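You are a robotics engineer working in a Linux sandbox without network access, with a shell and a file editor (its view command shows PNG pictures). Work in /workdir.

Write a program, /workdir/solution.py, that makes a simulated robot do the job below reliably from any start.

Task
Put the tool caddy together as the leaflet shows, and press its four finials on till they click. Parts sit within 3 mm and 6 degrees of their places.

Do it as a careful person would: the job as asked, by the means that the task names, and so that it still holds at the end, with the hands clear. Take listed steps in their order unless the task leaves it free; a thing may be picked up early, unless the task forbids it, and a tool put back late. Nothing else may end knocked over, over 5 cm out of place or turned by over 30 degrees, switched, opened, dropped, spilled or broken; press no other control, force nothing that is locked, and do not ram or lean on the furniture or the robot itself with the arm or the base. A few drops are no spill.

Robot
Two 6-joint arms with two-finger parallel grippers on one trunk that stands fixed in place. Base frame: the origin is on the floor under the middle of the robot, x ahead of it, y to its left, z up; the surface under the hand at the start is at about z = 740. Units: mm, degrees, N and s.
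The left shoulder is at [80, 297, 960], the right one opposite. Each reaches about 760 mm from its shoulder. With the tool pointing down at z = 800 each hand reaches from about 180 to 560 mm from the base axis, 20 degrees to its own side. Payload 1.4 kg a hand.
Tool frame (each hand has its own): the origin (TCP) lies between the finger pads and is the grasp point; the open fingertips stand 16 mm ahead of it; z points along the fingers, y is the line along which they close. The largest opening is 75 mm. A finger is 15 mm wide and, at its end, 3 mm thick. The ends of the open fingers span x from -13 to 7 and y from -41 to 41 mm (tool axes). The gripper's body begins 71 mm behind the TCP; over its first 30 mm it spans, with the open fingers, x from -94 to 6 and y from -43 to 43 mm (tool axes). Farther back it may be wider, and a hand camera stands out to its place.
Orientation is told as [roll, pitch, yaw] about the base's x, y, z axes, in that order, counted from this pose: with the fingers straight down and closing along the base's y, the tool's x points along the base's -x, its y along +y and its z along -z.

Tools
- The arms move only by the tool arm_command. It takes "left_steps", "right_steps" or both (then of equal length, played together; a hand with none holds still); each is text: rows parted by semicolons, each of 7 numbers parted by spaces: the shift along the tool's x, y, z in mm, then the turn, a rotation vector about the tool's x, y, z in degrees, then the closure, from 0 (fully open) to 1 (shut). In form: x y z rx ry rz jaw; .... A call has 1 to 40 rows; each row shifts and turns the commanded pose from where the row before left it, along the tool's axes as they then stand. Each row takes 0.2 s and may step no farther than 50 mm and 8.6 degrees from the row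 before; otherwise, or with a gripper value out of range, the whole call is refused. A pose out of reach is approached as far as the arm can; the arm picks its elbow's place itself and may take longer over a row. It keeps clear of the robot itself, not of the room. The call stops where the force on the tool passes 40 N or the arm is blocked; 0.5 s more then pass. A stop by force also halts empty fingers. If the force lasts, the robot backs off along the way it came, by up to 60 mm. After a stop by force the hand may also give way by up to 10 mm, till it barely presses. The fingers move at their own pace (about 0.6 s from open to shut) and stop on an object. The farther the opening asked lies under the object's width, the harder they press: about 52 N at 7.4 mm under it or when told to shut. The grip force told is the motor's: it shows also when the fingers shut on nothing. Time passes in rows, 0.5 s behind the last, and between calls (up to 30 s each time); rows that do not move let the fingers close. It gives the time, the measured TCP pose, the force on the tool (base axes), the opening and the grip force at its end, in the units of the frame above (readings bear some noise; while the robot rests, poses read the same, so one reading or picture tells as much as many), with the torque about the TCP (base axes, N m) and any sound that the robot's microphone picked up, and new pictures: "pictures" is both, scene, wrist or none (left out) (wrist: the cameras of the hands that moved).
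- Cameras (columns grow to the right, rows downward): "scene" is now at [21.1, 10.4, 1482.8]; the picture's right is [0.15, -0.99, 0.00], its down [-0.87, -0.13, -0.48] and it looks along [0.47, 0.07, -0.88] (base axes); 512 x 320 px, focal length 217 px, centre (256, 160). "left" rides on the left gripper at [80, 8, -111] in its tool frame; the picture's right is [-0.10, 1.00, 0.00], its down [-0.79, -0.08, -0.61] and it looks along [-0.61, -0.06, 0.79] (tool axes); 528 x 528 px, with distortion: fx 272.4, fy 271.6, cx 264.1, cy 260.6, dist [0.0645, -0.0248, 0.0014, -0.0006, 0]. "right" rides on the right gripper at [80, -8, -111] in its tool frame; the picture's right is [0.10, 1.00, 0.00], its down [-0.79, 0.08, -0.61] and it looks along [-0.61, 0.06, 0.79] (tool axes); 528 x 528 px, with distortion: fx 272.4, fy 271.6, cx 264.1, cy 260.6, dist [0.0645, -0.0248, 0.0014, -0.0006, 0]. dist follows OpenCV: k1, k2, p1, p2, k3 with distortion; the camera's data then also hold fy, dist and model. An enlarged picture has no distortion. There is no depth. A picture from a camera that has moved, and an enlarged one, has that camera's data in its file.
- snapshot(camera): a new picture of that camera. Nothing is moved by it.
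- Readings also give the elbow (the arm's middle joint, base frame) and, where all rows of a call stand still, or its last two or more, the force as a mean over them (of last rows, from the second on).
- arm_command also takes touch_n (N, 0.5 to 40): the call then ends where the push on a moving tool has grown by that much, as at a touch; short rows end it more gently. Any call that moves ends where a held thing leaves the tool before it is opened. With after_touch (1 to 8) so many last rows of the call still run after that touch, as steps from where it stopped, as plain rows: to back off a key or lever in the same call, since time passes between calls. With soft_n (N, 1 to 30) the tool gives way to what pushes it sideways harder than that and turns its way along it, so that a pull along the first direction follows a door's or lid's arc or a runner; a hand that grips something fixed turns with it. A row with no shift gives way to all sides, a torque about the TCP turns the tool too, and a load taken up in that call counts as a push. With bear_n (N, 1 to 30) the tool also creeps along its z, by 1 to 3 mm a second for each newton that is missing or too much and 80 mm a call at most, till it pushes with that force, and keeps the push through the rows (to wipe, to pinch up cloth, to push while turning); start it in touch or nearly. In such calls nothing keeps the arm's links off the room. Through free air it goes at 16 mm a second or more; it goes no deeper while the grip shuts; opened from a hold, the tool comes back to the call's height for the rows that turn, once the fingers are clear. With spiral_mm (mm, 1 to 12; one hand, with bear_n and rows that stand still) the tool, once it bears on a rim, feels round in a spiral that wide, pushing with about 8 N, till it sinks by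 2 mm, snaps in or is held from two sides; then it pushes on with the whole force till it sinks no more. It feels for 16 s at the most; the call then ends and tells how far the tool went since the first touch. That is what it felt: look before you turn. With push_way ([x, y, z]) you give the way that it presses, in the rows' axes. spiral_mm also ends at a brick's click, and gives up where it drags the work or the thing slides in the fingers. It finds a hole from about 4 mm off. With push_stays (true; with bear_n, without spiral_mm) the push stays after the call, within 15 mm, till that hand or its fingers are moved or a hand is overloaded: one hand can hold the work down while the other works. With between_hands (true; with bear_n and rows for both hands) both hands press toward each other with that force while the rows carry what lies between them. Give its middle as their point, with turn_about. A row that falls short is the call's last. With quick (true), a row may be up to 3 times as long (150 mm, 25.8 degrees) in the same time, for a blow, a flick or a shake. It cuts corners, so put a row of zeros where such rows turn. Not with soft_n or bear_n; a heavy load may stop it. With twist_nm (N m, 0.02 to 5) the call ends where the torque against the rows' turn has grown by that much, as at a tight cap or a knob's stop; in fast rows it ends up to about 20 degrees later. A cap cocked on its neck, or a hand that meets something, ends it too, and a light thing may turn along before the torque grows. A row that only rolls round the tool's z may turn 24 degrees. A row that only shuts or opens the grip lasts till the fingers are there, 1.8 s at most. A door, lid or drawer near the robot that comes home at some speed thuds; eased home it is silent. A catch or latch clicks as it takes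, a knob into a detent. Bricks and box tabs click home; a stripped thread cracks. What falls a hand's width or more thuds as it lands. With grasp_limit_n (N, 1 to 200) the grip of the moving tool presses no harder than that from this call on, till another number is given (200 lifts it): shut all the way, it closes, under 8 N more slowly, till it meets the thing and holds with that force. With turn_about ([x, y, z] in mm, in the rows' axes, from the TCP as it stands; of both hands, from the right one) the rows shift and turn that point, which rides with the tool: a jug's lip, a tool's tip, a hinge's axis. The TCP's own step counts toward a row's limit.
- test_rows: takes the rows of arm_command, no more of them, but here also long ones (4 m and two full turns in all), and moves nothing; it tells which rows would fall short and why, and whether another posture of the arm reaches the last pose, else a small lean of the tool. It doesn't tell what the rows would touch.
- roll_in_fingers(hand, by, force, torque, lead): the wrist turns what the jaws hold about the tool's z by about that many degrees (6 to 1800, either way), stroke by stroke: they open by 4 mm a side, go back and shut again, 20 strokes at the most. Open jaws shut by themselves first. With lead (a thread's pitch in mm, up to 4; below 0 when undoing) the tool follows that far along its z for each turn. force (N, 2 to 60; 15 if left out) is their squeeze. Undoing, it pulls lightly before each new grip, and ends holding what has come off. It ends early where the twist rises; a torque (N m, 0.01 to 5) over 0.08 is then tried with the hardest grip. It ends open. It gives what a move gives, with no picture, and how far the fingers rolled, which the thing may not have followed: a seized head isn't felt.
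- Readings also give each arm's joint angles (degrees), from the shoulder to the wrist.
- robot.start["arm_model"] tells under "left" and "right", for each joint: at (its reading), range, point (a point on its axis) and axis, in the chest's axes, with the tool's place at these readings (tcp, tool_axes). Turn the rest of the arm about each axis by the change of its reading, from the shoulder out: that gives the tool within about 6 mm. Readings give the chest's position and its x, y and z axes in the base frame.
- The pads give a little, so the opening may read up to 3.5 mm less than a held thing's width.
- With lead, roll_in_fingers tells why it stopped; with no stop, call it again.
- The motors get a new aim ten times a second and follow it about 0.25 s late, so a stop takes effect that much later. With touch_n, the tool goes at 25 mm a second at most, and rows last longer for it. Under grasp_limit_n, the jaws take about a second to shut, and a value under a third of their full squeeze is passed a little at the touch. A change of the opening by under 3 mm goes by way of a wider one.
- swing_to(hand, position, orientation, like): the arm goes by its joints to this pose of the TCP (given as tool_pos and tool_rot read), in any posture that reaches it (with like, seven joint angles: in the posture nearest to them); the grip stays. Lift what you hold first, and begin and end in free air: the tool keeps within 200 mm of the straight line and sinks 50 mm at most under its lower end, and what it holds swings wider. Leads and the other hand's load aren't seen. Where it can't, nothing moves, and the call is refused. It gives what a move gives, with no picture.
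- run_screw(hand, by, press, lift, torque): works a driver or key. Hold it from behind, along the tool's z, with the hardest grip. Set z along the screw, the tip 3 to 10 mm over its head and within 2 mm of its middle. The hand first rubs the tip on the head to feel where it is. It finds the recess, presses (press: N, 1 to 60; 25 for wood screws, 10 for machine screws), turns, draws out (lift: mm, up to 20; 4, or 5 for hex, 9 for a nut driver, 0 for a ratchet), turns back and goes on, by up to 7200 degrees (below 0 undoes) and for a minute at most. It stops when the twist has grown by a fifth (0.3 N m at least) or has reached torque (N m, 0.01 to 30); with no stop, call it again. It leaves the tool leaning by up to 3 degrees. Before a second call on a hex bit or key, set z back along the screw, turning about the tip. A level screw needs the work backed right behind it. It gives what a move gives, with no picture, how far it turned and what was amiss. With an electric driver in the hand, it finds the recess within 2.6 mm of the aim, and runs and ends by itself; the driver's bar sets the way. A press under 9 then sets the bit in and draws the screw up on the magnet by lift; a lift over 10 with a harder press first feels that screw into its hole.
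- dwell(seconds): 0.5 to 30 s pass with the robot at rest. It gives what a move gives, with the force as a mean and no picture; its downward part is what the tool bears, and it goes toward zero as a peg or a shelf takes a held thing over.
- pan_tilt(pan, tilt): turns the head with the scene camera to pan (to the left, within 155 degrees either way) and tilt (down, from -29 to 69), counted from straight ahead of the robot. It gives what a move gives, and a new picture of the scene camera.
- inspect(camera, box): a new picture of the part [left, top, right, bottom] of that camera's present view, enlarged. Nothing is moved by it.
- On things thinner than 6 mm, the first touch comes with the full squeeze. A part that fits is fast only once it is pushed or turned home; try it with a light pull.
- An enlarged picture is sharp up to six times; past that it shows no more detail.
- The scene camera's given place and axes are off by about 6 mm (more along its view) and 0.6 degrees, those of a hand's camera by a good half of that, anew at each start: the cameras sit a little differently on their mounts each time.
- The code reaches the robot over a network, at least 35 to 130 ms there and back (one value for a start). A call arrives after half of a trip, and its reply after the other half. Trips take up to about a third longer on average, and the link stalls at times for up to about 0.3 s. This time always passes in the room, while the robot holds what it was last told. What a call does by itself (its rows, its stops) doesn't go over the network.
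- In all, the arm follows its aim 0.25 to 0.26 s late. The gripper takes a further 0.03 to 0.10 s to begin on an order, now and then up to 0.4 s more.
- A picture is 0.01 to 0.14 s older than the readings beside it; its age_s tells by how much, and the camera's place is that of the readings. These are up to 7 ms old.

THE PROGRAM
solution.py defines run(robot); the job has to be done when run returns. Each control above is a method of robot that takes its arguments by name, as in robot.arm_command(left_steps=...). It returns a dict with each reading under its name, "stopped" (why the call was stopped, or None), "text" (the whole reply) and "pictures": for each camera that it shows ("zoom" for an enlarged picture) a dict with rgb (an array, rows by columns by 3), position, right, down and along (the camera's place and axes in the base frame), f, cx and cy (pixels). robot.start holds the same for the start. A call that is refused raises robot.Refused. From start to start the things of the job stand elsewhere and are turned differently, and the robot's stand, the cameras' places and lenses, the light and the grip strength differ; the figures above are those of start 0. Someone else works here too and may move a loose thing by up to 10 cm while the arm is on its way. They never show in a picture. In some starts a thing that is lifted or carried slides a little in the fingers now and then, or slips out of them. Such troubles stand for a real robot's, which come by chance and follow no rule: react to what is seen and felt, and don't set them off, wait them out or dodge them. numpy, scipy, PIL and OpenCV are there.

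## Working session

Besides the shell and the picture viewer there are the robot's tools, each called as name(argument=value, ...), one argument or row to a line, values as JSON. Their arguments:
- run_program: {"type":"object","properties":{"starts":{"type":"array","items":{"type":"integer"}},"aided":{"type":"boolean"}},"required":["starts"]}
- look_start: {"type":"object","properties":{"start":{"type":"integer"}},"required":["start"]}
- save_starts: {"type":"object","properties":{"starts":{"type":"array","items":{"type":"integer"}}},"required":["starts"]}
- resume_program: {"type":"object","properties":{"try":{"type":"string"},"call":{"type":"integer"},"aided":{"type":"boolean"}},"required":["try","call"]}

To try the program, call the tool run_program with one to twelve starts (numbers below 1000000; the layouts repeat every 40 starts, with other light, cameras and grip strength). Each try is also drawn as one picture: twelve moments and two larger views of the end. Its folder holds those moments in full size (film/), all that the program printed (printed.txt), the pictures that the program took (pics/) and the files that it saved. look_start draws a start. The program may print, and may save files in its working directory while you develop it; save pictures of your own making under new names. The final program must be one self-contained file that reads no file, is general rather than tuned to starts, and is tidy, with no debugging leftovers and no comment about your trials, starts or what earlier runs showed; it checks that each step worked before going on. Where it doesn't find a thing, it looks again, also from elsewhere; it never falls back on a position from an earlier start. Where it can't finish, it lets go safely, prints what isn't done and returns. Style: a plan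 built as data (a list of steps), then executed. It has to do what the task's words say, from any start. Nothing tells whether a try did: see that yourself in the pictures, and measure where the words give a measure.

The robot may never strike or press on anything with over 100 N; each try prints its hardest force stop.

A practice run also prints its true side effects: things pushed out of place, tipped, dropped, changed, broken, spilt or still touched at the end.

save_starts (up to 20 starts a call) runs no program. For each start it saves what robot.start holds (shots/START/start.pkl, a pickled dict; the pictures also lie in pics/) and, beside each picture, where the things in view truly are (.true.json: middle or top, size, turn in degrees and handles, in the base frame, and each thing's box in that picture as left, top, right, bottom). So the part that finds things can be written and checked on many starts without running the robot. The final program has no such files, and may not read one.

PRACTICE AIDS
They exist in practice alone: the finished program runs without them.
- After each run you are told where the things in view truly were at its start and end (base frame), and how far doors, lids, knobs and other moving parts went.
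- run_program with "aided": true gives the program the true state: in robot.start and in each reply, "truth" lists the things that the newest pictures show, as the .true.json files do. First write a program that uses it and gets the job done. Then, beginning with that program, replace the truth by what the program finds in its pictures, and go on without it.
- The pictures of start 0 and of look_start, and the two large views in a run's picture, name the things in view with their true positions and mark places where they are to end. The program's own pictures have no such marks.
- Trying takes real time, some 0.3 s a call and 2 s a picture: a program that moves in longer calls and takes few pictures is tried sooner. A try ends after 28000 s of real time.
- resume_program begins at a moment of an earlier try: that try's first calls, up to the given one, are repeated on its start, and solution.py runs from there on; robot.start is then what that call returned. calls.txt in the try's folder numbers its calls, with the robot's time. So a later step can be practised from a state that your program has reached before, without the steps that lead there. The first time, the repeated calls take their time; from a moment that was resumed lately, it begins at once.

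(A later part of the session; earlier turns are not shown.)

```bash
cd /workdir; cat src/c_vision.py src/d_belief.py
```

```text
# ----------------------------------------------------------------------------
# Fitting the parts' edges to pictures
# ----------------------------------------------------------------------------

GAMMA = 1.9


class View:
    """One picture with its camera; `frame` is where the camera is believed to be."""

    def __init__(self, picture):
        self.rgb = picture["rgb"].astype(np.float32)
        self.f = np.array([picture["f"], picture.get("fy", picture["f"])])
        self.centre = np.array([picture["cx"], picture["cy"]]) - 0.5
        self.dist = picture.get("dist")
        axes = np.array([picture["right"], picture["down"], picture["along"]]).T
        self.frame = pose(picture["position"], Rotation.from_matrix(axes).as_matrix())
        self.size = np.array(self.rgb.shape[1::-1])
        self.level = self.rgb / max(np.percentile(self.rgb.mean(2), 70), 30.0)
        self.light = cv2.GaussianBlur(self.level ** GAMMA, (0, 0), 0.6)
        self._strength = {}

    def pixels(self, points):
        local = (points - self.frame[:3, 3]) @ self.frame[:3, :3]
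        xy = local[..., :2] / np.maximum(local[..., 2:], 1e-3)
        if self.dist is not None:
            k1, k2, p1, p2 = self.dist[:4]
            x, y = xy[..., 0], xy[..., 1]
            r2 = np.minimum(x * x + y * y, 2.5)
            grow = 1 + r2 * (k1 + k2 * r2)
            xy = np.stack([x * grow + 2 * p1 * x * y + p2 * (r2 + 2 * x * x),
                           y * grow + 2 * p2 * x * y + p1 * (r2 + 2 * y * y)], -1)
        return xy * self.f + self.centre

    def on_level(self, pixels, z):
        """Where the rays through these pixels meet the level plane at height z."""
        xy = (np.asarray(pixels, float).reshape(-1, 2) - self.centre) / self.f
        if self.dist is not None:
            xy = cv2.undistortPoints(xy[:, None], np.eye(3), np.asarray(self.dist, float))[:, 0]
        rays = np.c_[xy, np.ones(len(xy))] @ self.frame[:3, :3].T
        return self.frame[:3, 3] + rays * ((z - self.frame[2, 3]) / np.minimum(rays[:, 2:], -1e-6))

    def inside(self, pixels, margin=3):
        return ((pixels >= margin) & (pixels <= self.size - 1 - margin)).all(-1)

    def colours(self, pixels):
        grid = np.ascontiguousarray(pixels.reshape(len(pixels), -1, 2), np.float32)
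        found = cv2.remap(self.light, grid, None, cv2.INTER_CUBIC,
                          borderMode=cv2.BORDER_REPLICATE)
        return found.reshape(pixels.shape[:-1] + (-1,))

    def strength(self, spread):
        """For eight directions, how much of an edge there is within `spread` pixels."""
        if 0 not in self._strength:
            soft = cv2.GaussianBlur(np.sqrt(self.level) * 110, (0, 0), 0.9)
            gx, gy = (cv2.Sobel(soft, cv2.CV_32F, dx, 1 - dx, scale=0.125) for dx in (1, 0))
            xx, xy, yy = (gx * gx).sum(2), (gx * gy).sum(2), (gy * gy).sum(2)
            maps = [np.sqrt(np.maximum(xx * c * c + 2 * xy * c * s + yy * s * s, 0))
                    for c, s in ((np.cos(a), np.sin(a)) for a in np.arange(8) * np.pi / 8)]
            maps = [np.maximum(maps[k] - 1.5 * maps[(k + 4) % 8], 0) ** 2 for k in range(8)]
            self._strength[0] = [(m / (m + 12.0)).astype(np.float32) for m in maps]
        if spread not in self._strength:
            disc = cv2.getStructuringElement(cv2.MORPH_ELLIPSE, (2 * int(spread / 2 + 0.5) + 1,) * 2)
            maps = np.array([cv2.GaussianBlur(cv2.dilate(m, disc), (0, 0), spread / 2) for m in self._strength[0]])
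            maps[:, [0, -1]] = maps[:, :, [0, -1]] = 0.15
            self._strength[spread] = maps
        return self._strength[spread]


def hidden(eye, points, things, grow=-0.12):
    """Which points lie behind any of the things, each a (shape, pose), seen from the eye."""
    result = np.zeros(len(points), bool)
    for shape, frame in things:
        back = inv(frame)
        start, rays = carry(back, eye), (points - eye) @ frame[:3, :3]
        gap = shape.offsets + grow + shape.halo - shape.normals @ start
        rate = (rays @ shape.normals.reshape(-1, 3).T).reshape((len(points),) + gap.shape)
        share = gap / np.where(np.abs(rate) < 1e-9, 1e-9, rate)
        enter = np.where(rate < 0, share, 0.0).max(2)
        leave = np.where(rate >= 0, share, 1.0).min(2)
        result |= (enter < np.minimum(leave, 1.0)).any(1)
    return result


def edge_samples(view, things, others, spacing=3.0):
    """Points on the visible edges of the things, with the edges' directions and pixel normals."""
    eye = view.frame[:3, 3]
    points, ways = [], []
    for shape, frame in things:
        ends = carry(frame, shape.edges_from(carry(inv(frame), eye)))
        span = ends[:, 1] - ends[:, 0]
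        length = np.minimum(norm(np.diff(view.pixels(ends), axis=1)[:, 0], axis=1), 1500)
        count = np.maximum(((length - 3) / spacing).astype(int), length > 2.5)
        edge = np.repeat(np.arange(len(ends)), count)
        rank = np.arange(len(edge)) - np.repeat(np.cumsum(count) - count, count)
        share = 0.5 + (rank - (count[edge] - 1) / 2) * spacing / length[edge]
        points.append(ends[edge, 0] + span[edge] * share[:, None])
        ways.append(span[edge] / norm(span[edge], axis=1, keepdims=True))
    points, ways = np.concatenate(points), np.concatenate(ways)
    keep = view.inside(view.pixels(points), 4) & ((points - eye) @ view.frame[:3, 2] > 20)
    points, ways = points[keep], ways[keep]
    keep = ~hidden(eye, points, list(things) + list(others))
    points, ways = points[keep], ways[keep]
    along = view.pixels(points + 0.1 * ways) - view.pixels(points)
    along /= np.maximum(norm(along, axis=1, keepdims=True), 1e-9)
    return points, along[:, ::-1] * (1, -1)


def freedom(frame, shifts, turns):
    """Motions along and about a frame's axes, by one standard deviation each, as columns (shift, turn)."""
    columns = [np.r_[frame[:3, k] * shifts[k], 0, 0, 0] for k in range(3) if shifts[k]]
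    for k in range(3):
        if turns[k]:
            axis = frame[:3, k] * np.radians(turns[k])
            columns.append(np.r_[np.cross(frame[:3, 3], axis), axis])
    return np.array(columns).T


def motions(twists):
    """Rigid motions for rows of (shift, turn in radians) about the origin."""
    v, w = twists[:, :3], twists[:, 3:]
    angle = np.maximum(norm(w, axis=1, keepdims=True), 1e-9)
    result = np.tile(np.eye(4), (len(twists), 1, 1))
    result[:, :3, :3] = Rotation.from_rotvec(w).as_matrix()
    result[:, :3, 3] = (v + (1 - np.cos(angle)) / angle ** 2 * np.cross(w, v)
                        + (angle - np.sin(angle)) / angle ** 3 * np.cross(w, np.cross(w, v)))
    return result


def pixel_rates(view, points, normals, basis):
    """Pixels across each edge for one unit of each free motion."""
    step = 1e-3 * (basis[:3].T[:, None] + np.cross(basis[3:].T[:, None], points))
    return ((view.pixels(points + step) - view.pixels(points)) * normals).sum(-1).T * 1e3


def edge_offsets(view, points, normals, reach):
    """How far off each point the picture shows an edge (sub-pixel), and how clear that edge is."""
    across = np.arange(-reach - 1.5, reach + 1.51, 0.5)
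    centres = view.pixels(points)[:, None] + normals[:, None] * across[:, None]
    along = (normals[:, ::-1] * (1, -1))[:, None]
    profile = sum(view.colours(centres + k * along) for k in (-1.0, 0.0, 1.0)) / 3
    slope = norm(profile[:, 2:] - profile[:, :-2], axis=2)
    level = np.maximum(profile[:, 1:-1], 0.004) ** (1 / GAMMA)
    contrast = 110 * norm(level[:, 2:] - level[:, :-2], axis=2)
    across = across[2:-2]
    left, middle, right = slope[:, :-2], slope[:, 1:-1], slope[:, 2:]
    clear = contrast ** 2 / (contrast ** 2 + 6.0 ** 2)
    merit = ((middle >= left) & (middle > right)) * clear * contrast ** 0.25 / (1 + (across / (0.5 * reach)) ** 2)
    pick = np.arange(len(points)), merit.argmax(1)
    bend = np.minimum(left[pick] - 2 * middle[pick] + right[pick], -1e-6)
    offset = across[pick[1]] + np.clip(0.25 * (left[pick] - right[pick]) / bend, -0.25, 0.25)
    return offset, clear[pick] * (merit[pick] > 0)


class Fit:
    """The motion that brings the things onto the pictures, how well they match then, and how sure it is."""

    def __init__(self, motion, score, count, basis, spread):
        self.motion, self.score, self.count, self.basis, self.spread = motion, score, count, basis, spread

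    def doubt(self, point):
        """Standard deviations of a point's place along x, y and z."""
        rates = self.basis[:3].T + np.cross(self.basis[3:].T, point)
        return np.sqrt(np.diag(rates.T @ self.spread @ rates))


def refine(sights, things, basis, amounts, reaches=(4, 3, 2, 2)):
    """Robust least squares on the edges; sights are pairs of a view and what else may hide the things in it."""
    amounts = np.array(amounts, float)
    unit = np.eye(len(amounts))
    for reach in reaches:
        motion = motions((basis @ amounts)[None])[0]
        moved = [(shape, motion @ frame) for shape, frame in things]
        rates, offsets, weights = [], [], []
        for view, others in sights:
            points, normals = edge_samples(view, moved, others)
            if len(points):
                offset, clear = edge_offsets(view, points, normals, reach)
                rates.append(pixel_rates(view, points, normals, basis))
                offsets.append(offset)
                weights.append(clear)
        if sum(map(len, offsets)) < 8:
            return Fit(np.eye(4), 0.0, 0, basis, unit)
        rates, offsets, clear = np.concatenate(rates), np.concatenate(offsets), np.concatenate(weights)
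        step = np.zeros(len(amounts))
        for width in np.geomspace(reach / 2, max(reach / 6, 0.4), 6):
            weight = 2.0 * clear / (1 + ((offsets - rates @ step) / width) ** 2) ** 2
            information = rates.T @ (rates * weight[:, None]) + unit
            step = np.linalg.solve(information, rates.T @ (weight * offsets) - amounts)
        amounts = amounts + step
    score = float(np.mean(clear * np.exp(-0.5 * ((offsets - rates @ step) / 0.7) ** 2)))
    fit = Fit(motions((basis @ amounts)[None])[0], score, len(offsets), basis, inv(information))
    fit.amounts = amounts
    return fit


def fit_things(sights, things, basis, draws=3000, finalists=3):
    """Searches the free motions for the best match of the things' edges, coarse to fine."""
    random = np.random.default_rng(0)
    samples, rates = [], []
    for view, others in sights:
        points, normals = edge_samples(view, things, others)
        if len(points):
            keep = random.permutation(len(points))[:160 // len(sights)]
            points, normals = points[keep], normals[keep]
            bins = np.round(np.arctan2(normals[:, 1], normals[:, 0]) / (np.pi / 8)).astype(int) % 8
            samples.append((view, points, bins))
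            rates.append(pixel_rates(view, points, normals, basis))
    size = basis.shape[1]
    if sum(map(len, rates)) < 8:
        return Fit(np.eye(4), 0.0, 0, basis, np.eye(size))
    rates = np.concatenate(rates)
    power, modes = np.linalg.eigh(rates.T @ rates / len(rates))
    power = np.maximum(power, 1e-9)

    def merit(amounts, spread):
        moves, total = motions(amounts @ basis.T), 0.0
        for view, points, bins in samples:
            at = view.pixels(points @ moves[:, :3, :3].transpose(0, 2, 1) + moves[:, None, :3, 3])
            at = np.clip(np.round(at), 0, view.size - 1).astype(int)
            total = total + view.strength(spread)[bins, at[..., 1], at[..., 0]].sum(1)
        return total / len(rates) - 0.003 * (amounts ** 2).sum(1)

    def best_apart(amounts, spread, count):
        amounts = amounts[np.argsort(-merit(amounts, spread))[:count * 25]]
        seen, chosen = amounts @ modes * np.sqrt(power), [0]
        for k in range(1, len(amounts)):
            if len(chosen) < count and norm(seen[chosen] - seen[k], axis=1).min() > spread:
                chosen.append(k)
        return amounts[chosen]

    spreads = [s for s in (12, 6, 3) if s < np.sqrt(power.max()) * 0.9] + [1.5]
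    pool = np.vstack([np.zeros(size), random.normal(size=(draws, size)) * 1.2])
    for spread in spreads:
        for count, scale in ((30, 0.7), (10, 0.4)):
            pool = best_apart(pool, spread, count)
            jitter = random.normal(size=(count * 40, size)) / np.sqrt(2 + power / (scale * spread) ** 2) @ modes.T
            pool = np.vstack([pool, pool[np.arange(len(jitter)) % len(pool)] + jitter])
    fits = [refine(sights, things, basis, start) for start in best_apart(pool, 1.5, finalists)]
    return max(fits, key=lambda fit: fit.count and fit.score - 0.003 * (fit.amounts ** 2).sum())
# ----------------------------------------------------------------------------
# What is believed about the arms, the cameras and the things, and how firmly
# ----------------------------------------------------------------------------

class Belief:
    """A Kalman filter over keyed blocks of numbers."""

    def __init__(self):
        self.slots, self.mean, self.spread = {}, np.zeros(0), np.zeros((0, 0))

    def __getitem__(self, key):
        return self.mean[self.slots[key]]

    def save(self):
        return self.mean.copy(), self.spread.copy()

    def restore(self, saved):
        self.mean, self.spread = (array.copy() for array in saved)

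    def start(self, key, doubt, mean=0.0):
        if key not in self.slots:
            self.slots[key] = len(self.mean) + np.arange(len(doubt))
            self.mean, self.spread = np.pad(self.mean, (0, len(doubt))), np.pad(self.spread, (0, len(doubt)))
        self.loosen(key, doubt, keep=0.0)
        self.mean[self.slots[key]] = mean

    def loosen(self, key, doubt, keep=1.0):
        at = self.slots[key]
        keep = np.broadcast_to(keep, at.shape)
        self.mean[at] *= keep
        self.spread[at] *= keep[:, None]
        self.spread[:, at] *= keep
        self.spread[at, at] += np.square(doubt)

    def freedom(self, camera, body):
        """The motions that a body may have before a camera, and how the belief follows each of them."""
        at = np.concatenate([self.slots[key] for key in dict.fromkeys(camera.keys() + body.keys())])
        back, rates = inv(body.frame()) @ camera.frame(), []
        for k in at:
            self.mean[k] += 0.01
            change = back @ inv(camera.frame()) @ body.frame()
            self.mean[k] -= 0.01
            rates.append(100 * np.r_[change[:3, 3], turn_of(change)])
        rates = np.array(rates)
        root = np.linalg.cholesky(rates.T @ self.spread[np.ix_(at, at)] @ rates + np.diag([0.04] * 3 + [0.02] * 3) ** 2)
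        return freedom(body.frame(), (1, 1, 1), (1, 1, 1)) @ root, self.spread[:, at] @ rates @ inv(root).T

    def learn(self, gain, amounts, spread=None):
        self.mean += gain @ amounts
        if spread is not None:
            self.spread -= gain @ (np.eye(len(amounts)) - spread) @ gain.T


class Body:
    """A thing or a camera. It sits at `seat` on its holder, give or take a slack that the belief keeps."""

    def __init__(self, belief, name, shape=None, kind=None):
        self.belief, self.name, self.shape, self.kind = belief, name, shape, kind
        self.holder = self.seat = None

    def put(self, holder, seat, doubt):
        self.holder, self.seat = holder, seat
        self.belief.start(self, doubt)

    def loosen(self, doubt):
        self.belief.loosen(self, doubt)

    def local(self):
        slack = self.belief[self]
        return self.seat @ pose(slack[:3], turn(slack[3:]))

    def frame(self):
        return self.holder.frame() @ self.local() if self.holder else self.local()

    def keys(self):
        return [self] + (self.holder.keys() if self.holder else [])

    def solid(self):
        return self.shape, self.frame()


def on_table(shift_mm, turn_deg):
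    """The doubt about something that stands flat."""
    return shift_mm, shift_mm, 0, 0, 0, turn_deg


def observe(camera, views, body, others, along=(), least=0.5, doubt=None, draws=1500):
    """Fits a body (and what goes along with it) to a camera's views, and learns from the fit if it is good."""
    belief, before = body.belief, body.belief.save()
    if doubt is not None:
        body.loosen(doubt)
    for first in (True, False):
        for view in views:
            view.frame = camera.frame()
        sights = [(view, [other.solid() for other in others]) for view in views]
        things = [thing.solid() for thing in (body, *along)]
        basis, gain = belief.freedom(camera, body)
        fit = fit_things(sights, things, basis, draws) if first else refine(sights, things, basis, np.zeros(6), (2, 2))
        if fit.score < least:
            belief.restore(before)
            break
        corners = carry(body.frame(), body.shape.corners)
        small = norm(carry(fit.motion, corners) - corners, axis=1).max() < 2.5
        belief.learn(gain, fit.amounts, fit.spread if small or not first else None)
        if small:
            break
    return fit
```

```bash
cd /workdir; cat src/e_arm.py src/g_kinds.py
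```

```text
# ----------------------------------------------------------------------------
# One arm: soft joints with friction, and readings that are somewhat off
# ----------------------------------------------------------------------------

FRICTION = np.array([0.45, 1.6, 1.1, 0.9, 0.8, 0.8])
JOINT_DOUBT = np.array([1.3, 1.8, 1.8, 2.6, 2.6, 2.8])
PLAY = np.array([0.15, 0.12, 0.12, 0.13, 0.14, 0.14])
ROW_MM, ROW_DEG, MOST_ROWS = 48.0, 8.3, 40
WIDEST = 75.0
HAND_CORNERS = np.array(box(-94, 6, -50, 50, -101, -64) + box(96, 96, -24, 24, -127, -95) + [(0, 0, 16)])


def trunk_room(x, y, z):
    """How far points are from the plate in front of the robot and from the arms' feet."""
    return np.minimum(np.maximum(x - 174, z - 892), np.hypot(x - 60, np.abs(y) - 300) - 70)


class Trouble(Exception):
    """A step did not go as meant."""


class Arm:
    """Joint angles here are the motors' (`q` as read, `aim` as commanded); tool poses are true ones."""

    def __init__(self, robot, belief, name):
        self.robot, self.belief, self.name = robot, belief, name
        self.q = self.aim = inverse(name, self.read_pose(robot.start))
        self.lags, self.way, self.adrift = np.array([FRICTION, -FRICTION]), np.ones(6), False
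        self.gap, self.reply = WIDEST, robot.start
        belief.start((name, "offset"), JOINT_DOUBT)
        belief.start((name, "play"), PLAY)
        belief.start((name, "flex"), (0.6, 0.6, 0.5, 0.4), (0.0, 0.0, 0.7, 0.7))
        self.camera = Body(belief, name)
        mount = inv(self.read_pose(robot.start)) @ View(robot.start["pictures"][name]).frame
        self.camera.put(self, mount, (3, 3, 3.5, 0.35, 0.35, 0.35))
        self.take(robot.start)

    def read_pose(self, reply):
        return tool_pose(reply[self.name + "_tool_pos"], reply[self.name + "_tool_rot"])

    def keys(self):
        return [(self.name, key) for key in ("offset", "play", "flex")]

    def error(self, q):
        """How far the joints truly stand from their readings: fixed offsets, play, and bending under weight."""
        offset, play, flex = (self.belief[key] for key in self.keys())
        weight = np.sin(np.radians([q[1] - 30, q[1] + q[2] - 14, q[1] + q[2] + q[3] - 180, q[4] - 90])) * (1, 1, -1, -1)
        return offset + play + np.r_[0, flex * weight, 0]

    def frame(self, q=None):
        q = self.q if q is None else q
        return forward(self.name, q + self.error(q))

    def solid(self):
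        return make_hand(round(self.opening)), self.frame()

    def joints(self, tool, longest=2000.0):
        true = inverse(self.name, tool, longest)
        return true - self.error(true - self.error(true))

    def near(self, tool):
        """The joint angles of an easy posture at or near a pose."""
        return np.clip(self.joints(tool, 500.0), JOINT_LOW + 3, JOINT_HIGH - 3)

    def room(self, tools):
        """How easily poses are reached, in degrees: within the joints' limits, and clear of the trunk."""
        q = inverse(self.name, tools) - self.belief[self.name, "offset"] * (1, 1, 0, 1, 1, 1)
        points = tools[..., :3, :3] @ HAND_CORNERS.T + tools[..., :3, 3:]
        return np.minimum(joint_room(q), trunk_room(*np.moveaxis(points, -2, 0)).min(-1) / 2)

    def moved_to(self, q):
        keep = np.exp(-np.abs(q - self.q) / 4.0)
        self.belief.loosen((self.name, "play"), np.hypot(PLAY * np.sqrt(1 - keep ** 2), 0.02), keep)
        self.q = q

    def take(self, reply):
        self.reply, self.opening = reply, reply[self.name + "_opening"]
        self.moved_to(inverse(self.name, self.read_pose(reply)))

    def picture(self, box=None):
        """A new picture of the hand's camera, or of a part of its view."""
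        if box is None:
            view = View(self.robot.snapshot(camera=self.name)["pictures"][self.name])
        else:
            view = View(self.robot.inspect(camera=self.name, box=[int(v) for v in box])["pictures"]["zoom"])
        self.moved_to(inverse(self.name, view.frame @ inv(self.camera.seat)))
        return view

    def send(self, aims, gap=None, **options):
        """Commands one row for each set of joint angles (more where a step is too long)."""
        self.gap = self.gap if gap is None else gap
        jaw, rows = np.clip(1 - self.gap / WIDEST, 0, 1), []
        for aim in np.clip(aims, JOINT_LOW - (1, 1, 4, 1, 1, 1), JOINT_HIGH + 1):
            step = inv(forward(self.name, self.aim)) @ forward(self.name, aim)
            pieces = int(1.1 * max(norm(step[:3, 3]) / ROW_MM, norm(turn_of(step)) / ROW_DEG)) + 1
            path = [forward(self.name, q) for q in np.linspace(self.aim, aim, pieces + 1)]
            rows += [[*step[:3, 3], *turn_of(step), jaw] for step in map(np.matmul, map(inv, path), path[1:])]
            self.aim = aim
        for k in range(0, len(rows), MOST_ROWS):
            text = ";".join(" ".join(f"{value:.4f}" for value in row) for row in rows[k:k + MOST_ROWS])
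            self.take(self.robot.arm_command(**{self.name + "_steps": text}, **options))
            short = [f"{key}: {value}" for key, value in self.reply.items() if "out of reach" in key]
            if self.reply["stopped"] or short:
                self.aim, self.adrift = self.q, True
                raise Trouble(f"the {self.name} arm was stopped ({self.reply['stopped'] or short[0]})")

    def take_aim(self):
        """After a call that moved the command by itself: sets the command to where the hand stands, in free air."""
        place = np.round(forward(self.name, self.q)[:3, 3], 1)
        angles = np.round(Rotation.from_matrix(forward(self.name, self.q)[:3, :3] @ DOWN).as_euler("xyz", degrees=True), 2)
        self.take(self.robot.swing_to(hand=self.name, position=place.tolist(), orientation=angles.tolist()))
        self.aim, self.adrift = inverse(self.name, tool_pose(place, angles)), False

    def follow(self, path, gap=None, rest=1, free=True):
        """Goes through joint angles, each aim leading by as much as the joint lags when it turns that way."""
        aims, farthest, turned_at = [], self.q, self.q
        for q in path:
            back = (q - farthest) * self.way < -0.08
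            self.way, turned_at = np.where(back, -self.way, self.way), np.where(back, farthest, turned_at)
            farthest = self.way * np.maximum(q * self.way, farthest * self.way)
            aims.append(q + np.where(self.way > 0, *self.lags))
        self.send(aims + aims[-1:] * rest, gap)
        if free and rest:
            error = np.clip(path[-1] - self.q, -0.7, 0.7) * (np.abs(path[-1] - turned_at) > 0.2)
            self.lags += 0.85 * error * np.where(self.way > 0, [[1.0], [0.3]], [[0.3], [1.0]])

    def route(self, *stops):
        """Joint angles, row by row, from where the arm stands through these, easing in and out."""
        stops, sizes = [self.q, *stops], [0.0]
        for a, b in zip(stops, stops[1:]):
            step = inv(forward(self.name, a)) @ forward(self.name, b)
            sizes.append(sizes[-1] + max(norm(step[:3, 3]) / 28, norm(turn_of(step)) / 5.2, np.abs(b - a).max() / 5, 1))
        marks = sizes[-1] * (1 - np.cos(np.linspace(0, np.pi, int(sizes[-1]) + 4))) / 2
        return np.array([np.interp(marks, sizes, joint) for joint in np.transpose(stops)]).T

    def line(self, start, end, step):
        """Joint angles along a straight line of the tool, slowing down at its end."""
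        count = int(max(norm(end[:3, 3] - start[:3, 3]) / step, norm(turn_of(inv(start) @ end)) / 3)) + 1
        shares = np.r_[np.arange(count), count - 0.5, count - 0.15, count] / count
        return [self.joints(blend(start, end, share)) for share in shares]

    def glide(self, tool, step=10.0, gap=None, rest=1, free=True):
        self.follow(self.line(self.frame(), tool, step), gap, rest, free)

    def settle(self, tool):
        """Comes down to a nearby pose with every joint turning one way, so that friction acts the same each time."""
        goal = self.joints(tool)
        run = goal - self.joints(shift(z=8) @ tool)
        run += np.where(run > -0.02, 0.35, -0.35)
        self.follow([goal - share * run for share in (1, 1, 1, 1, 0.75, 0.5, 0.3, 0.15, 0.05, 0)])

    def grip(self, gap):
        """Opens or shuts the fingers with the arm at ease."""
        self.send([self.q + self.lags.mean(0)] * 2)
        self.send([self.aim], gap)
# ----------------------------------------------------------------------------
# The kit: how each kind of part is gripped, and where the leaflet puts it
# ----------------------------------------------------------------------------

BASE_TOP, RACK_TOP, RACK_PITCH = TABLE_Z + 16, TABLE_Z + 20, 42.0


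@dataclasses.dataclass(eq=False)
class Grip:
    """Ways to take hold of something: (tool pose in its frame, cost) pairs, each at any of the turns."""
    ways: list
    turns: tuple
    width: float
    gap: float

    def tools(self, frame):
        """The tool poses, by way and by turn."""
        return frame[..., None, None, :, :] @ np.array([[spin(z=a) @ way for a in self.turns] for way, _ in self.ways])


@dataclasses.dataclass(eq=False)
class Kind:
    """Seats are frames on the base. Heights are over a seat: `entry` is where the part begins to go in."""
    name: str
    shape: Shape
    grip: Grip
    seats: list
    entry: float
    hover: float
    lift: float
    feet: list
    guide: str = ""


def leaning(x, z, lean):
    """A tool pose with the fingers closing along y, and pointing away from the hand's camera by `lean`."""
    return tool_pose((x, 0, z), (0, -lean, 0))


def by_tips(z, lean):
    """The same, with the lowest corner of the fingertips at height z."""
    return leaning(4 * np.sin(np.radians(lean)), z + 6 * abs(np.sin(np.radians(lean))), lean) @ shift(z=-16)


def board_grip(spots):
    leans = {12: 0.0, 0: 0.5, 24: 1.0, -12: 3.0}
    return Grip([(leaning(x, z, lean), cost + more) for (x, z), cost in spots.items() for lean, more in leans.items()],
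                (0, 180), 6, 20)


def rib_grip(pitch, depth):
    """The fingertips reach into two neighbouring slots and pinch the wood between them."""
    return Grip([(spin(z=90) @ by_tips(-depth, lean), cost) for lean, cost in ((0, 0), (12, 1), (24, 3), (-12, 2))],
                (0, 180), pitch - 7.5, pitch - 3.8)


def ends(half):
    return [(-half, 0, 0), (half, 0, 0)]


CORNERS = [flat(POST_X * x, POST_Y * y, 0, yaw) for x, y, yaw in ((-1, -1, 0), (1, -1, 90), (1, 1, 180), (-1, 1, 270))]
POST = Kind("post", make_post(),
            Grip([(spin(z=yaw) @ leaning(-1, 60, lean), cost) for yaw in (0, 90, 180, 270)
                  for lean, cost in ((15, 0), (0, 0.5), (30, 1), (42, 2.5), (-15, 3))], (0,), 22, 44),
            CORNERS, entry=14, hover=23, lift=45, feet=[(0, 0, -14)])
DIVIDER = Kind("divider", make_divider(), board_grip({(14, 44): 0}),
               [flat(x, 0, -6, 90) for x in (-SLOT_X, SLOT_X)], entry=6, hover=15, lift=60, feet=ends(49))
LONG_PANEL = Kind("long panel", make_panel(77.4), board_grip({(-10, 52): 0, (-10, 64): 1.5, (0, 52): 0.5, (0, 64): 2}),
                  [shift(y=y) for y in (-POST_Y, POST_Y)], entry=70, hover=88, lift=85, feet=ends(77), guide="post")
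SHORT_PANEL = Kind("short panel", make_panel(47.4), board_grip({(0, 52): 0, (-10, 52): 0.5, (0, 62): 1.5}),
                   [flat(x, 0, 0, 90) for x in (-POST_X, POST_X)], entry=70, hover=88, lift=85, feet=ends(47), guide="post")
HANDLE = Kind("handle board", make_handle(), board_grip({(-8, 70): 0, (0, 116): 2}),
              [shift()], entry=56, hover=79, lift=40, feet=ends(79), guide="divider")
FINIAL = Kind("finial", make_finial(),
              Grip([(by_tips(2, lean), cost) for lean, cost in ((10, 0), (0, 0.3), (20, 0.7), (30, 2), (40, 4), (-15, 3), (-30, 5))],
                   tuple(range(0, 360, 15)), 26, 46),
              [corner @ shift(z=70) for corner in CORNERS], entry=11, hover=20, lift=35, feet=[(0, 0, 0)], guide="post")

IN_POST_RACK = [(POST, flat(58 * k - 87, 0, 0, yaw)) for k, yaw in enumerate((0, -90, 90, 0))]
IN_PANEL_RACK = [(kind, shift(0, RACK_PITCH * (k - 3), -14))
                 for k, kind in enumerate([DIVIDER] * 2 + [SHORT_PANEL] * 2 + [LONG_PANEL] * 2 + [HANDLE])]
```

```bash
cd /workdir; cat src/f_ground.py src/h_bench.py
```

```text
# ----------------------------------------------------------------------------
# Finding things roughly, by colour, on a map of the table
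# ----------------------------------------------------------------------------

CELL = 2.5
MAP_LOW, MAP_HIGH = np.array([100.0, -650.0]), np.array([900.0, 650.0])


def disc(mm):
    return cv2.getStructuringElement(cv2.MORPH_ELLIPSE, (2 * round(mm / CELL / 2) + 1,) * 2)


def blobs(mask):
    """The connected pieces of a mask as arrays of cells, the largest first."""
    count, labels, stats, _ = cv2.connectedComponentsWithStats(mask.astype(np.uint8))
    return [np.argwhere(labels == k) for k in (1 + np.argsort(-stats[1:, cv2.CC_STAT_AREA]))[:12]]


def filled(size, cells):
    mask = np.zeros(size, np.uint8)
    cv2.fillConvexPoly(mask, cv2.convexHull(np.round(cells[:, ::-1]).astype(np.int32)), 1)
    return mask > 0


class Ground:
    """Pictures from one place, laid onto the plane of the table as hues against the table's own."""

    def __init__(self, views):
        self.eye = views[0].frame[:3, 3]
        self.size = tuple(((MAP_HIGH - MAP_LOW) / CELL).astype(int))
        points = np.dstack([*self.places(np.indices(self.size).T).T, np.full(self.size, TABLE_Z)])
        hue, self.seen = np.zeros(self.size + (2,), np.float32), np.zeros(self.size, bool)
        for view in views:
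            pixels = view.pixels(points).astype(np.float32)
            inside = view.inside(pixels, -0.5) & ((points - self.eye) @ view.frame[:3, 2] > 50)
            colour = np.log(cv2.remap(cv2.GaussianBlur(view.rgb, (0, 0), 1.0), pixels, None, cv2.INTER_LINEAR,
                                      borderMode=cv2.BORDER_REPLICATE) + 4)
            hue[inside] = (colour[..., [0, 2]] - colour[..., [1]])[inside]
            self.seen |= inside
        own = np.percentile(hue[self.seen], 25, axis=0)
        for _ in range(5):
            own = np.median(hue[self.seen & (norm(hue - own, axis=2) < 0.08)], axis=0)
        self.warmth = (hue - own)[..., 0]
        self.bare = self.seen & (self.warmth < 0.11) & ((hue - own).sum(2) < 0.095)

    @staticmethod
    def places(cells):
        return MAP_LOW + CELL * np.asarray(cells)

    def cells(self, points):
        """Where points show on the map."""
        rays = points - self.eye
        return ((self.eye + rays * (TABLE_Z - self.eye[2]) / np.minimum(rays[:, 2:], -1))[:, :2] - MAP_LOW) / CELL

    def cover(self, solids, grow=0.0):
        mask = np.zeros(self.size, np.uint8)
        for shape, frame in solids:
            for block in shape.blocks:
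                cells = np.clip(np.round(self.cells(carry(frame, block))[:, ::-1]), -5000, 5000)
                cv2.fillConvexPoly(mask, cv2.convexHull(cells.astype(np.int32)), 1)
        return cv2.dilate(mask, disc(grow)) > 0

    def wide(self, mask):
        """The cells of the large pieces of a mask."""
        pieces = blobs(cv2.morphologyEx(mask.astype(np.uint8), cv2.MORPH_OPEN, disc(30)))
        return [cells for cells in pieces if len(cells) * CELL ** 2 > 6000]

    def match(self, solids, near, yaws, unknown):
        """The best (score, pose) for each yaw of a group of solids, drawn as it would look at the place `near`."""
        picture = np.where(self.seen & ~unknown, 1.0 - 2.0 * self.bare, 0.0).astype(np.float32)
        found = []
        for yaw in yaws:
            inside = self.cover([(shape, flat(*near, 0, yaw) @ frame) for shape, frame in solids])
            ring = (cv2.distanceTransform((~inside).astype(np.uint8), cv2.DIST_L2, 3) < 18 / CELL) & ~inside
            centre = np.round((np.asarray(near) - MAP_LOW) / CELL).astype(int)
            span = np.vstack([np.argwhere(ring), centre])
            low, high = span.min(0), span.max(0) + 1
            pattern = (inside / inside.sum() - ring / ring.sum())[low[0]:high[0], low[1]:high[1]] / 2
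            scores = cv2.filter2D(picture, -1, pattern.astype(np.float32), anchor=(centre - low)[::-1].tolist(),
                                  borderType=cv2.BORDER_CONSTANT)
            best = np.unravel_index(scores.argmax(), self.size)
            found.append((scores[best], flat(*self.places(best), 0, yaw)))
        return sorted(found, key=lambda pair: -pair[0])

    def find(self, solids, unknown):
        """The likeliest (score, pose) of a group of solids, first one way round and then the other."""
        guesses = [self.match(solids, (450, y), range(0, 360, 20), unknown)[0] for y in (-280, 0, 280)]
        best = max(guesses, key=lambda pair: pair[0])[1]
        return [self.match(solids, np.clip(best[:2, 3], MAP_LOW + 1, MAP_HIGH - 3),
                           yaw_of(best) + flip + np.arange(-12, 13, 4), unknown)[0] for flip in (0, 180)]

    def finials(self, unknown):
        """The places of the red things of a finial's size."""
        red = cv2.morphologyEx(((self.warmth > 0.75) & ~unknown).astype(np.uint8), cv2.MORPH_OPEN, disc(6))
        shrink = 1 - 12 / (self.eye[2] - TABLE_Z)
        return [self.eye[:2] + shrink * (self.places(cells.mean(0)) - self.eye[:2])
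                for cells in blobs(red) if 110 < len(cells) * (CELL * shrink) ** 2 < 1500]
# ----------------------------------------------------------------------------
# The bench: where everything is, and looking at it
# ----------------------------------------------------------------------------

TRUNK = (Shape([box(-100, 166, -470, 470, 790, 884)]), np.eye(4))
PARKED = {name: tool_pose((230, 390 * side, 1000), (0, 0, 35 * side)) for name, side in SIDE.items()}


class Bench:
    def __init__(self, robot):
        self.robot, self.belief = robot, Belief()
        self.arms = [Arm(robot, self.belief, name) for name in SIDE]
        self.head = Body(self.belief, "head")
        self.base = Body(self.belief, "base", make_base())
        self.panel_rack = Body(self.belief, "panel rack", make_rack(40, 145))
        self.post_rack = Body(self.belief, "post rack", make_rack(110, 26))
        self.stands = {self.base: BASE_TOP, self.panel_rack: RACK_TOP, self.post_rack: RACK_TOP}
        self.parts, self.table, self.walls = [], None, []
        for rack, contents, doubt in ((self.post_rack, IN_POST_RACK, (0.3, 0.3, 0.05, 0.2, 0.2, 1.0)),
                                      (self.panel_rack, IN_PANEL_RACK, (1.0, 0.3, 0.05, 0.4, 0.1, 0.3))):
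            for kind, seat in contents:
                self.add(kind).put(rack, seat, doubt)
        for arm in self.arms:
            fingers = Body(self.belief, "fingers", make_open_fingers())
            fingers.put(arm, np.eye(4), [0.05] * 6)
            observe(arm.camera, [View(robot.start["pictures"][arm.name])], fingers, [], least=0.4)

    def add(self, kind):
        self.parts.append(Body(self.belief, kind.name, kind.shape, kind))
        return self.parts[-1]

    def on(self, holder):
        return [part for part in self.parts if part.holder is holder]

    def bodies(self, *but):
        return [body for body in (*self.stands, *self.parts) if body not in but and self.known(body)]

    def known(self, body):
        return body.seat is not None and (body.holder not in self.stands or body.holder.seat is not None)

    def solids(self, *but):
        return [body.solid() for body in self.bodies(*but)] + self.walls

    def fitted(self, kind, seat):
        """The part that stands in a seat of the base, if any."""
        return next((part for part in self.on(self.base)
                     if part.kind is kind and norm(part.seat[:3, 3] - seat[:3, 3]) < 5), None)

    def free_seats(self, kind):
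        return [seat for seat in kind.seats if not self.fitted(kind, seat)]

    def waiting(self, kind):
        return [part for part in self.parts if part.kind is kind and part.holder is not self.base]

    def guides(self, kind, seat):
        """The fitted parts into which, or onto which, a part goes."""
        return [part for part in self.on(self.base) if part.name == kind.guide
                and kind.shape.distance(carry(inv(seat) @ part.seat, [(0, 0, 65)]))[0] < 12]

    def target(self, kind, seat):
        """Where a part has to go, with its guides standing as they do."""
        guides = self.guides(kind, seat)
        if guides:
            meant = np.array([carry(inv(seat) @ guide.seat, (0, 0, 70)) for guide in guides])
            off = np.array([carry(inv(seat) @ guide.local(), (0, 0, 70)) for guide in guides]) - meant
            yaw = np.degrees((off[:, 1] * meant[:, 0]).sum() / ((meant[:, 0] ** 2).sum() + 1))
            seat = seat @ flat(*off.mean(0)[:2], 0, yaw)
        return self.base.frame() @ seat

    def on_top(self, points):
        """How far points lie inside the edge of the table."""
        return -(points[..., :2] @ self.table[:, :2].T + self.table[:, 2]).max(-1)

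    # The head's camera

    def head_picture(self, overview, points):
        """An enlarged picture of the head's camera that shows these points."""
        overview.frame = self.head.frame()
        pixels = np.clip(overview.pixels(points), 0, overview.size)
        area = np.clip(np.r_[pixels.min(0) - 8, pixels.max(0) + 8], 0, np.tile(overview.size, 2))
        view = View(self.robot.inspect(camera="scene", box=area.astype(int).tolist())["pictures"]["zoom"])
        view.frame = self.head.frame()
        return view

    def survey(self):
        """With the arms parked: finds the table, the leaflet, the base, the racks and the loose finials."""
        if self.head.seat is None:
            self.overview = View(self.robot.pan_tilt(pan=0, tilt=62)["pictures"]["scene"])
            self.head.put(None, self.overview.frame, (6, 6, 8, 0.6, 0.6, 0.6))
        ground = Ground([self.head_picture(self.overview, np.array(box(*xs, *ys, TABLE_Z, TABLE_Z)))
                         for xs in ((470, 880), (180, 470)) for ys in ((-600, 0), (0, 600))])
        unknown = ground.cover([TRUNK] + [body.solid() for arm in self.arms for body in (arm, *self.on(arm))], 10)
        top = np.concatenate(ground.wide(ground.bare & ~unknown))
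        self.table = ConvexHull(ground.places(top)).equations
        unknown |= ~cv2.dilate(filled(ground.size, top).astype(np.uint8), disc(8)).astype(bool)
        for stand in self.stands:
            self.find_stand(ground, stand, unknown)
            if stand.seat is None:
                raise Trouble(f"the {stand.name} is not to be seen")
            unknown |= ground.cover([body.solid() for body in (stand, *self.on(stand))], 8)
        self.walls = []
        for cells in ground.wide(~ground.bare & ~unknown):
            outline = ground.places(cells[ConvexHull(cells).vertices])
            self.walls.append((Shape([[(x, y, z) for x, y in outline for z in (TABLE_Z, TABLE_Z + 280)]]), np.eye(4)))
            unknown |= filled(ground.size, cells)
        self.note_finials(ground, unknown)

    def find_stand(self, ground, stand, unknown):
        height, along = self.stands[stand], self.on(stand)
        solids = [(stand.shape, shift(z=height))] + [(part.shape, shift(z=height) @ part.local()) for part in along]
        guesses = [shift(z=height) @ frame for score, frame in ground.find(solids, unknown) if score > 0.55]
        old, saved = stand.seat, self.belief.save() if stand.seat is not None else None
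        if old is not None:
            guesses = [frame for frame in guesses if abs(wrap(yaw_of(frame) - yaw_of(stand.frame()))) < 90]
        if not guesses:
            return
        view = self.head_picture(self.overview, np.concatenate([carry(guesses[0] @ shift(z=-height) @ frame, shape.corners)
                                                                for shape, frame in solids]))
        tried = []
        for frame in guesses:
            stand.put(None, frame, on_table(6, 3))
            saved_now = self.belief.save()
            score = observe(self.head, [view], stand, self.bodies(stand, *along), along, least=0.3, draws=3000).score
            tried.append((score, frame, self.belief.save()))
            self.belief.restore(saved_now)
        score, stand.seat, learnt = max(tried, key=lambda entry: entry[0])
        if score < 0.3 and old is not None:
            stand.seat, learnt = old, saved
        self.belief.restore(learnt)

    def note_finials(self, ground, unknown):
        """Takes the red things for the loose finials; one that would be hidden stays where it was last seen."""
        places, loose = ground.finials(unknown), [part for part in self.on(None) if part.kind is FINIAL]
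        for finial in loose:
            cell = np.clip(ground.cells(carry(finial.frame(), [(0, 0, 15)]))[0], 0, np.subtract(ground.size, 1))
            apart = [norm(place - finial.frame()[:2, 3]) for place in places]
            if min(apart, default=99) < 20:
                places.pop(int(np.argmin(apart)))
                finial.loosen(on_table(5, 0))
            elif ground.bare[tuple(cell.astype(int))]:
                self.parts.remove(finial)
        for place in places[:len(FINIAL.seats) - sum(part.kind is FINIAL for part in self.parts)]:
            self.add(FINIAL).put(None, shift(*place, TABLE_Z), on_table(9, 0))

    # The hands' cameras

    def pictures(self, arm, point=None):
        """The hand's view, and an enlarged one around a point."""
        views = [arm.picture()]
        if point is not None:
            views[0].frame = arm.camera.frame()
            corner = np.clip(views[0].pixels(point) - 100, 0, views[0].size - 200)
            views.append(arm.picture([*corner, *(corner + 200)]))
        return views

    def see(self, arm, views, body, doubts, good, least, along=()):
        """Fits a body, allowing it more and more doubt till the fit is good; tells whether it was found."""
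        saved, tried = self.belief.save(), []
        for doubt in doubts:
            self.belief.restore(saved)
            fit = observe(arm.camera, views, body, [arm] + self.bodies(body, *along), along, least, doubt, 2500)
            tried.append((fit.score - 0.02 * len(tried), self.belief.save(), fit.score))
            if fit.score >= good:
                break
        _, learnt, body.score = max(tried, key=lambda entry: entry[0])
        self.belief.restore(learnt)
        return body.score >= least

    def see_stand(self, arm, views, stand):
        before = stand.frame()
        if not self.see(arm, views, stand, [on_table(0.5, 0.3), on_table(6, 3)], 0.6, 0.45, self.on(stand)):
            raise Trouble(f"the {stand.name} is not where it was")

    def see_held(self, arm, views, part):
        """Finds a part in the fingers, where it may have slid."""
        slid = [self.in_fingers(part, along, across) for along, across in ((0.15, 0.05), (3.5, 0.3))]
        if not self.see(arm, views, part, slid, 0.88 * part.best_score, 0.3):
            raise Trouble(f"the {part.name} is not seen in the fingers")
        part.best_score = max(part.best_score * 0.97, part.score)

    @staticmethod
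    def in_fingers(part, along, across):
        """The doubt about a held part, which can shift and turn along the pads far more than across them."""
        axes = np.abs(part.seat[:3, :3].T) ** 2
        return np.sqrt(np.r_[axes @ np.square([along, across, along]), axes @ np.square([across, 1.5 * along, across])])
```

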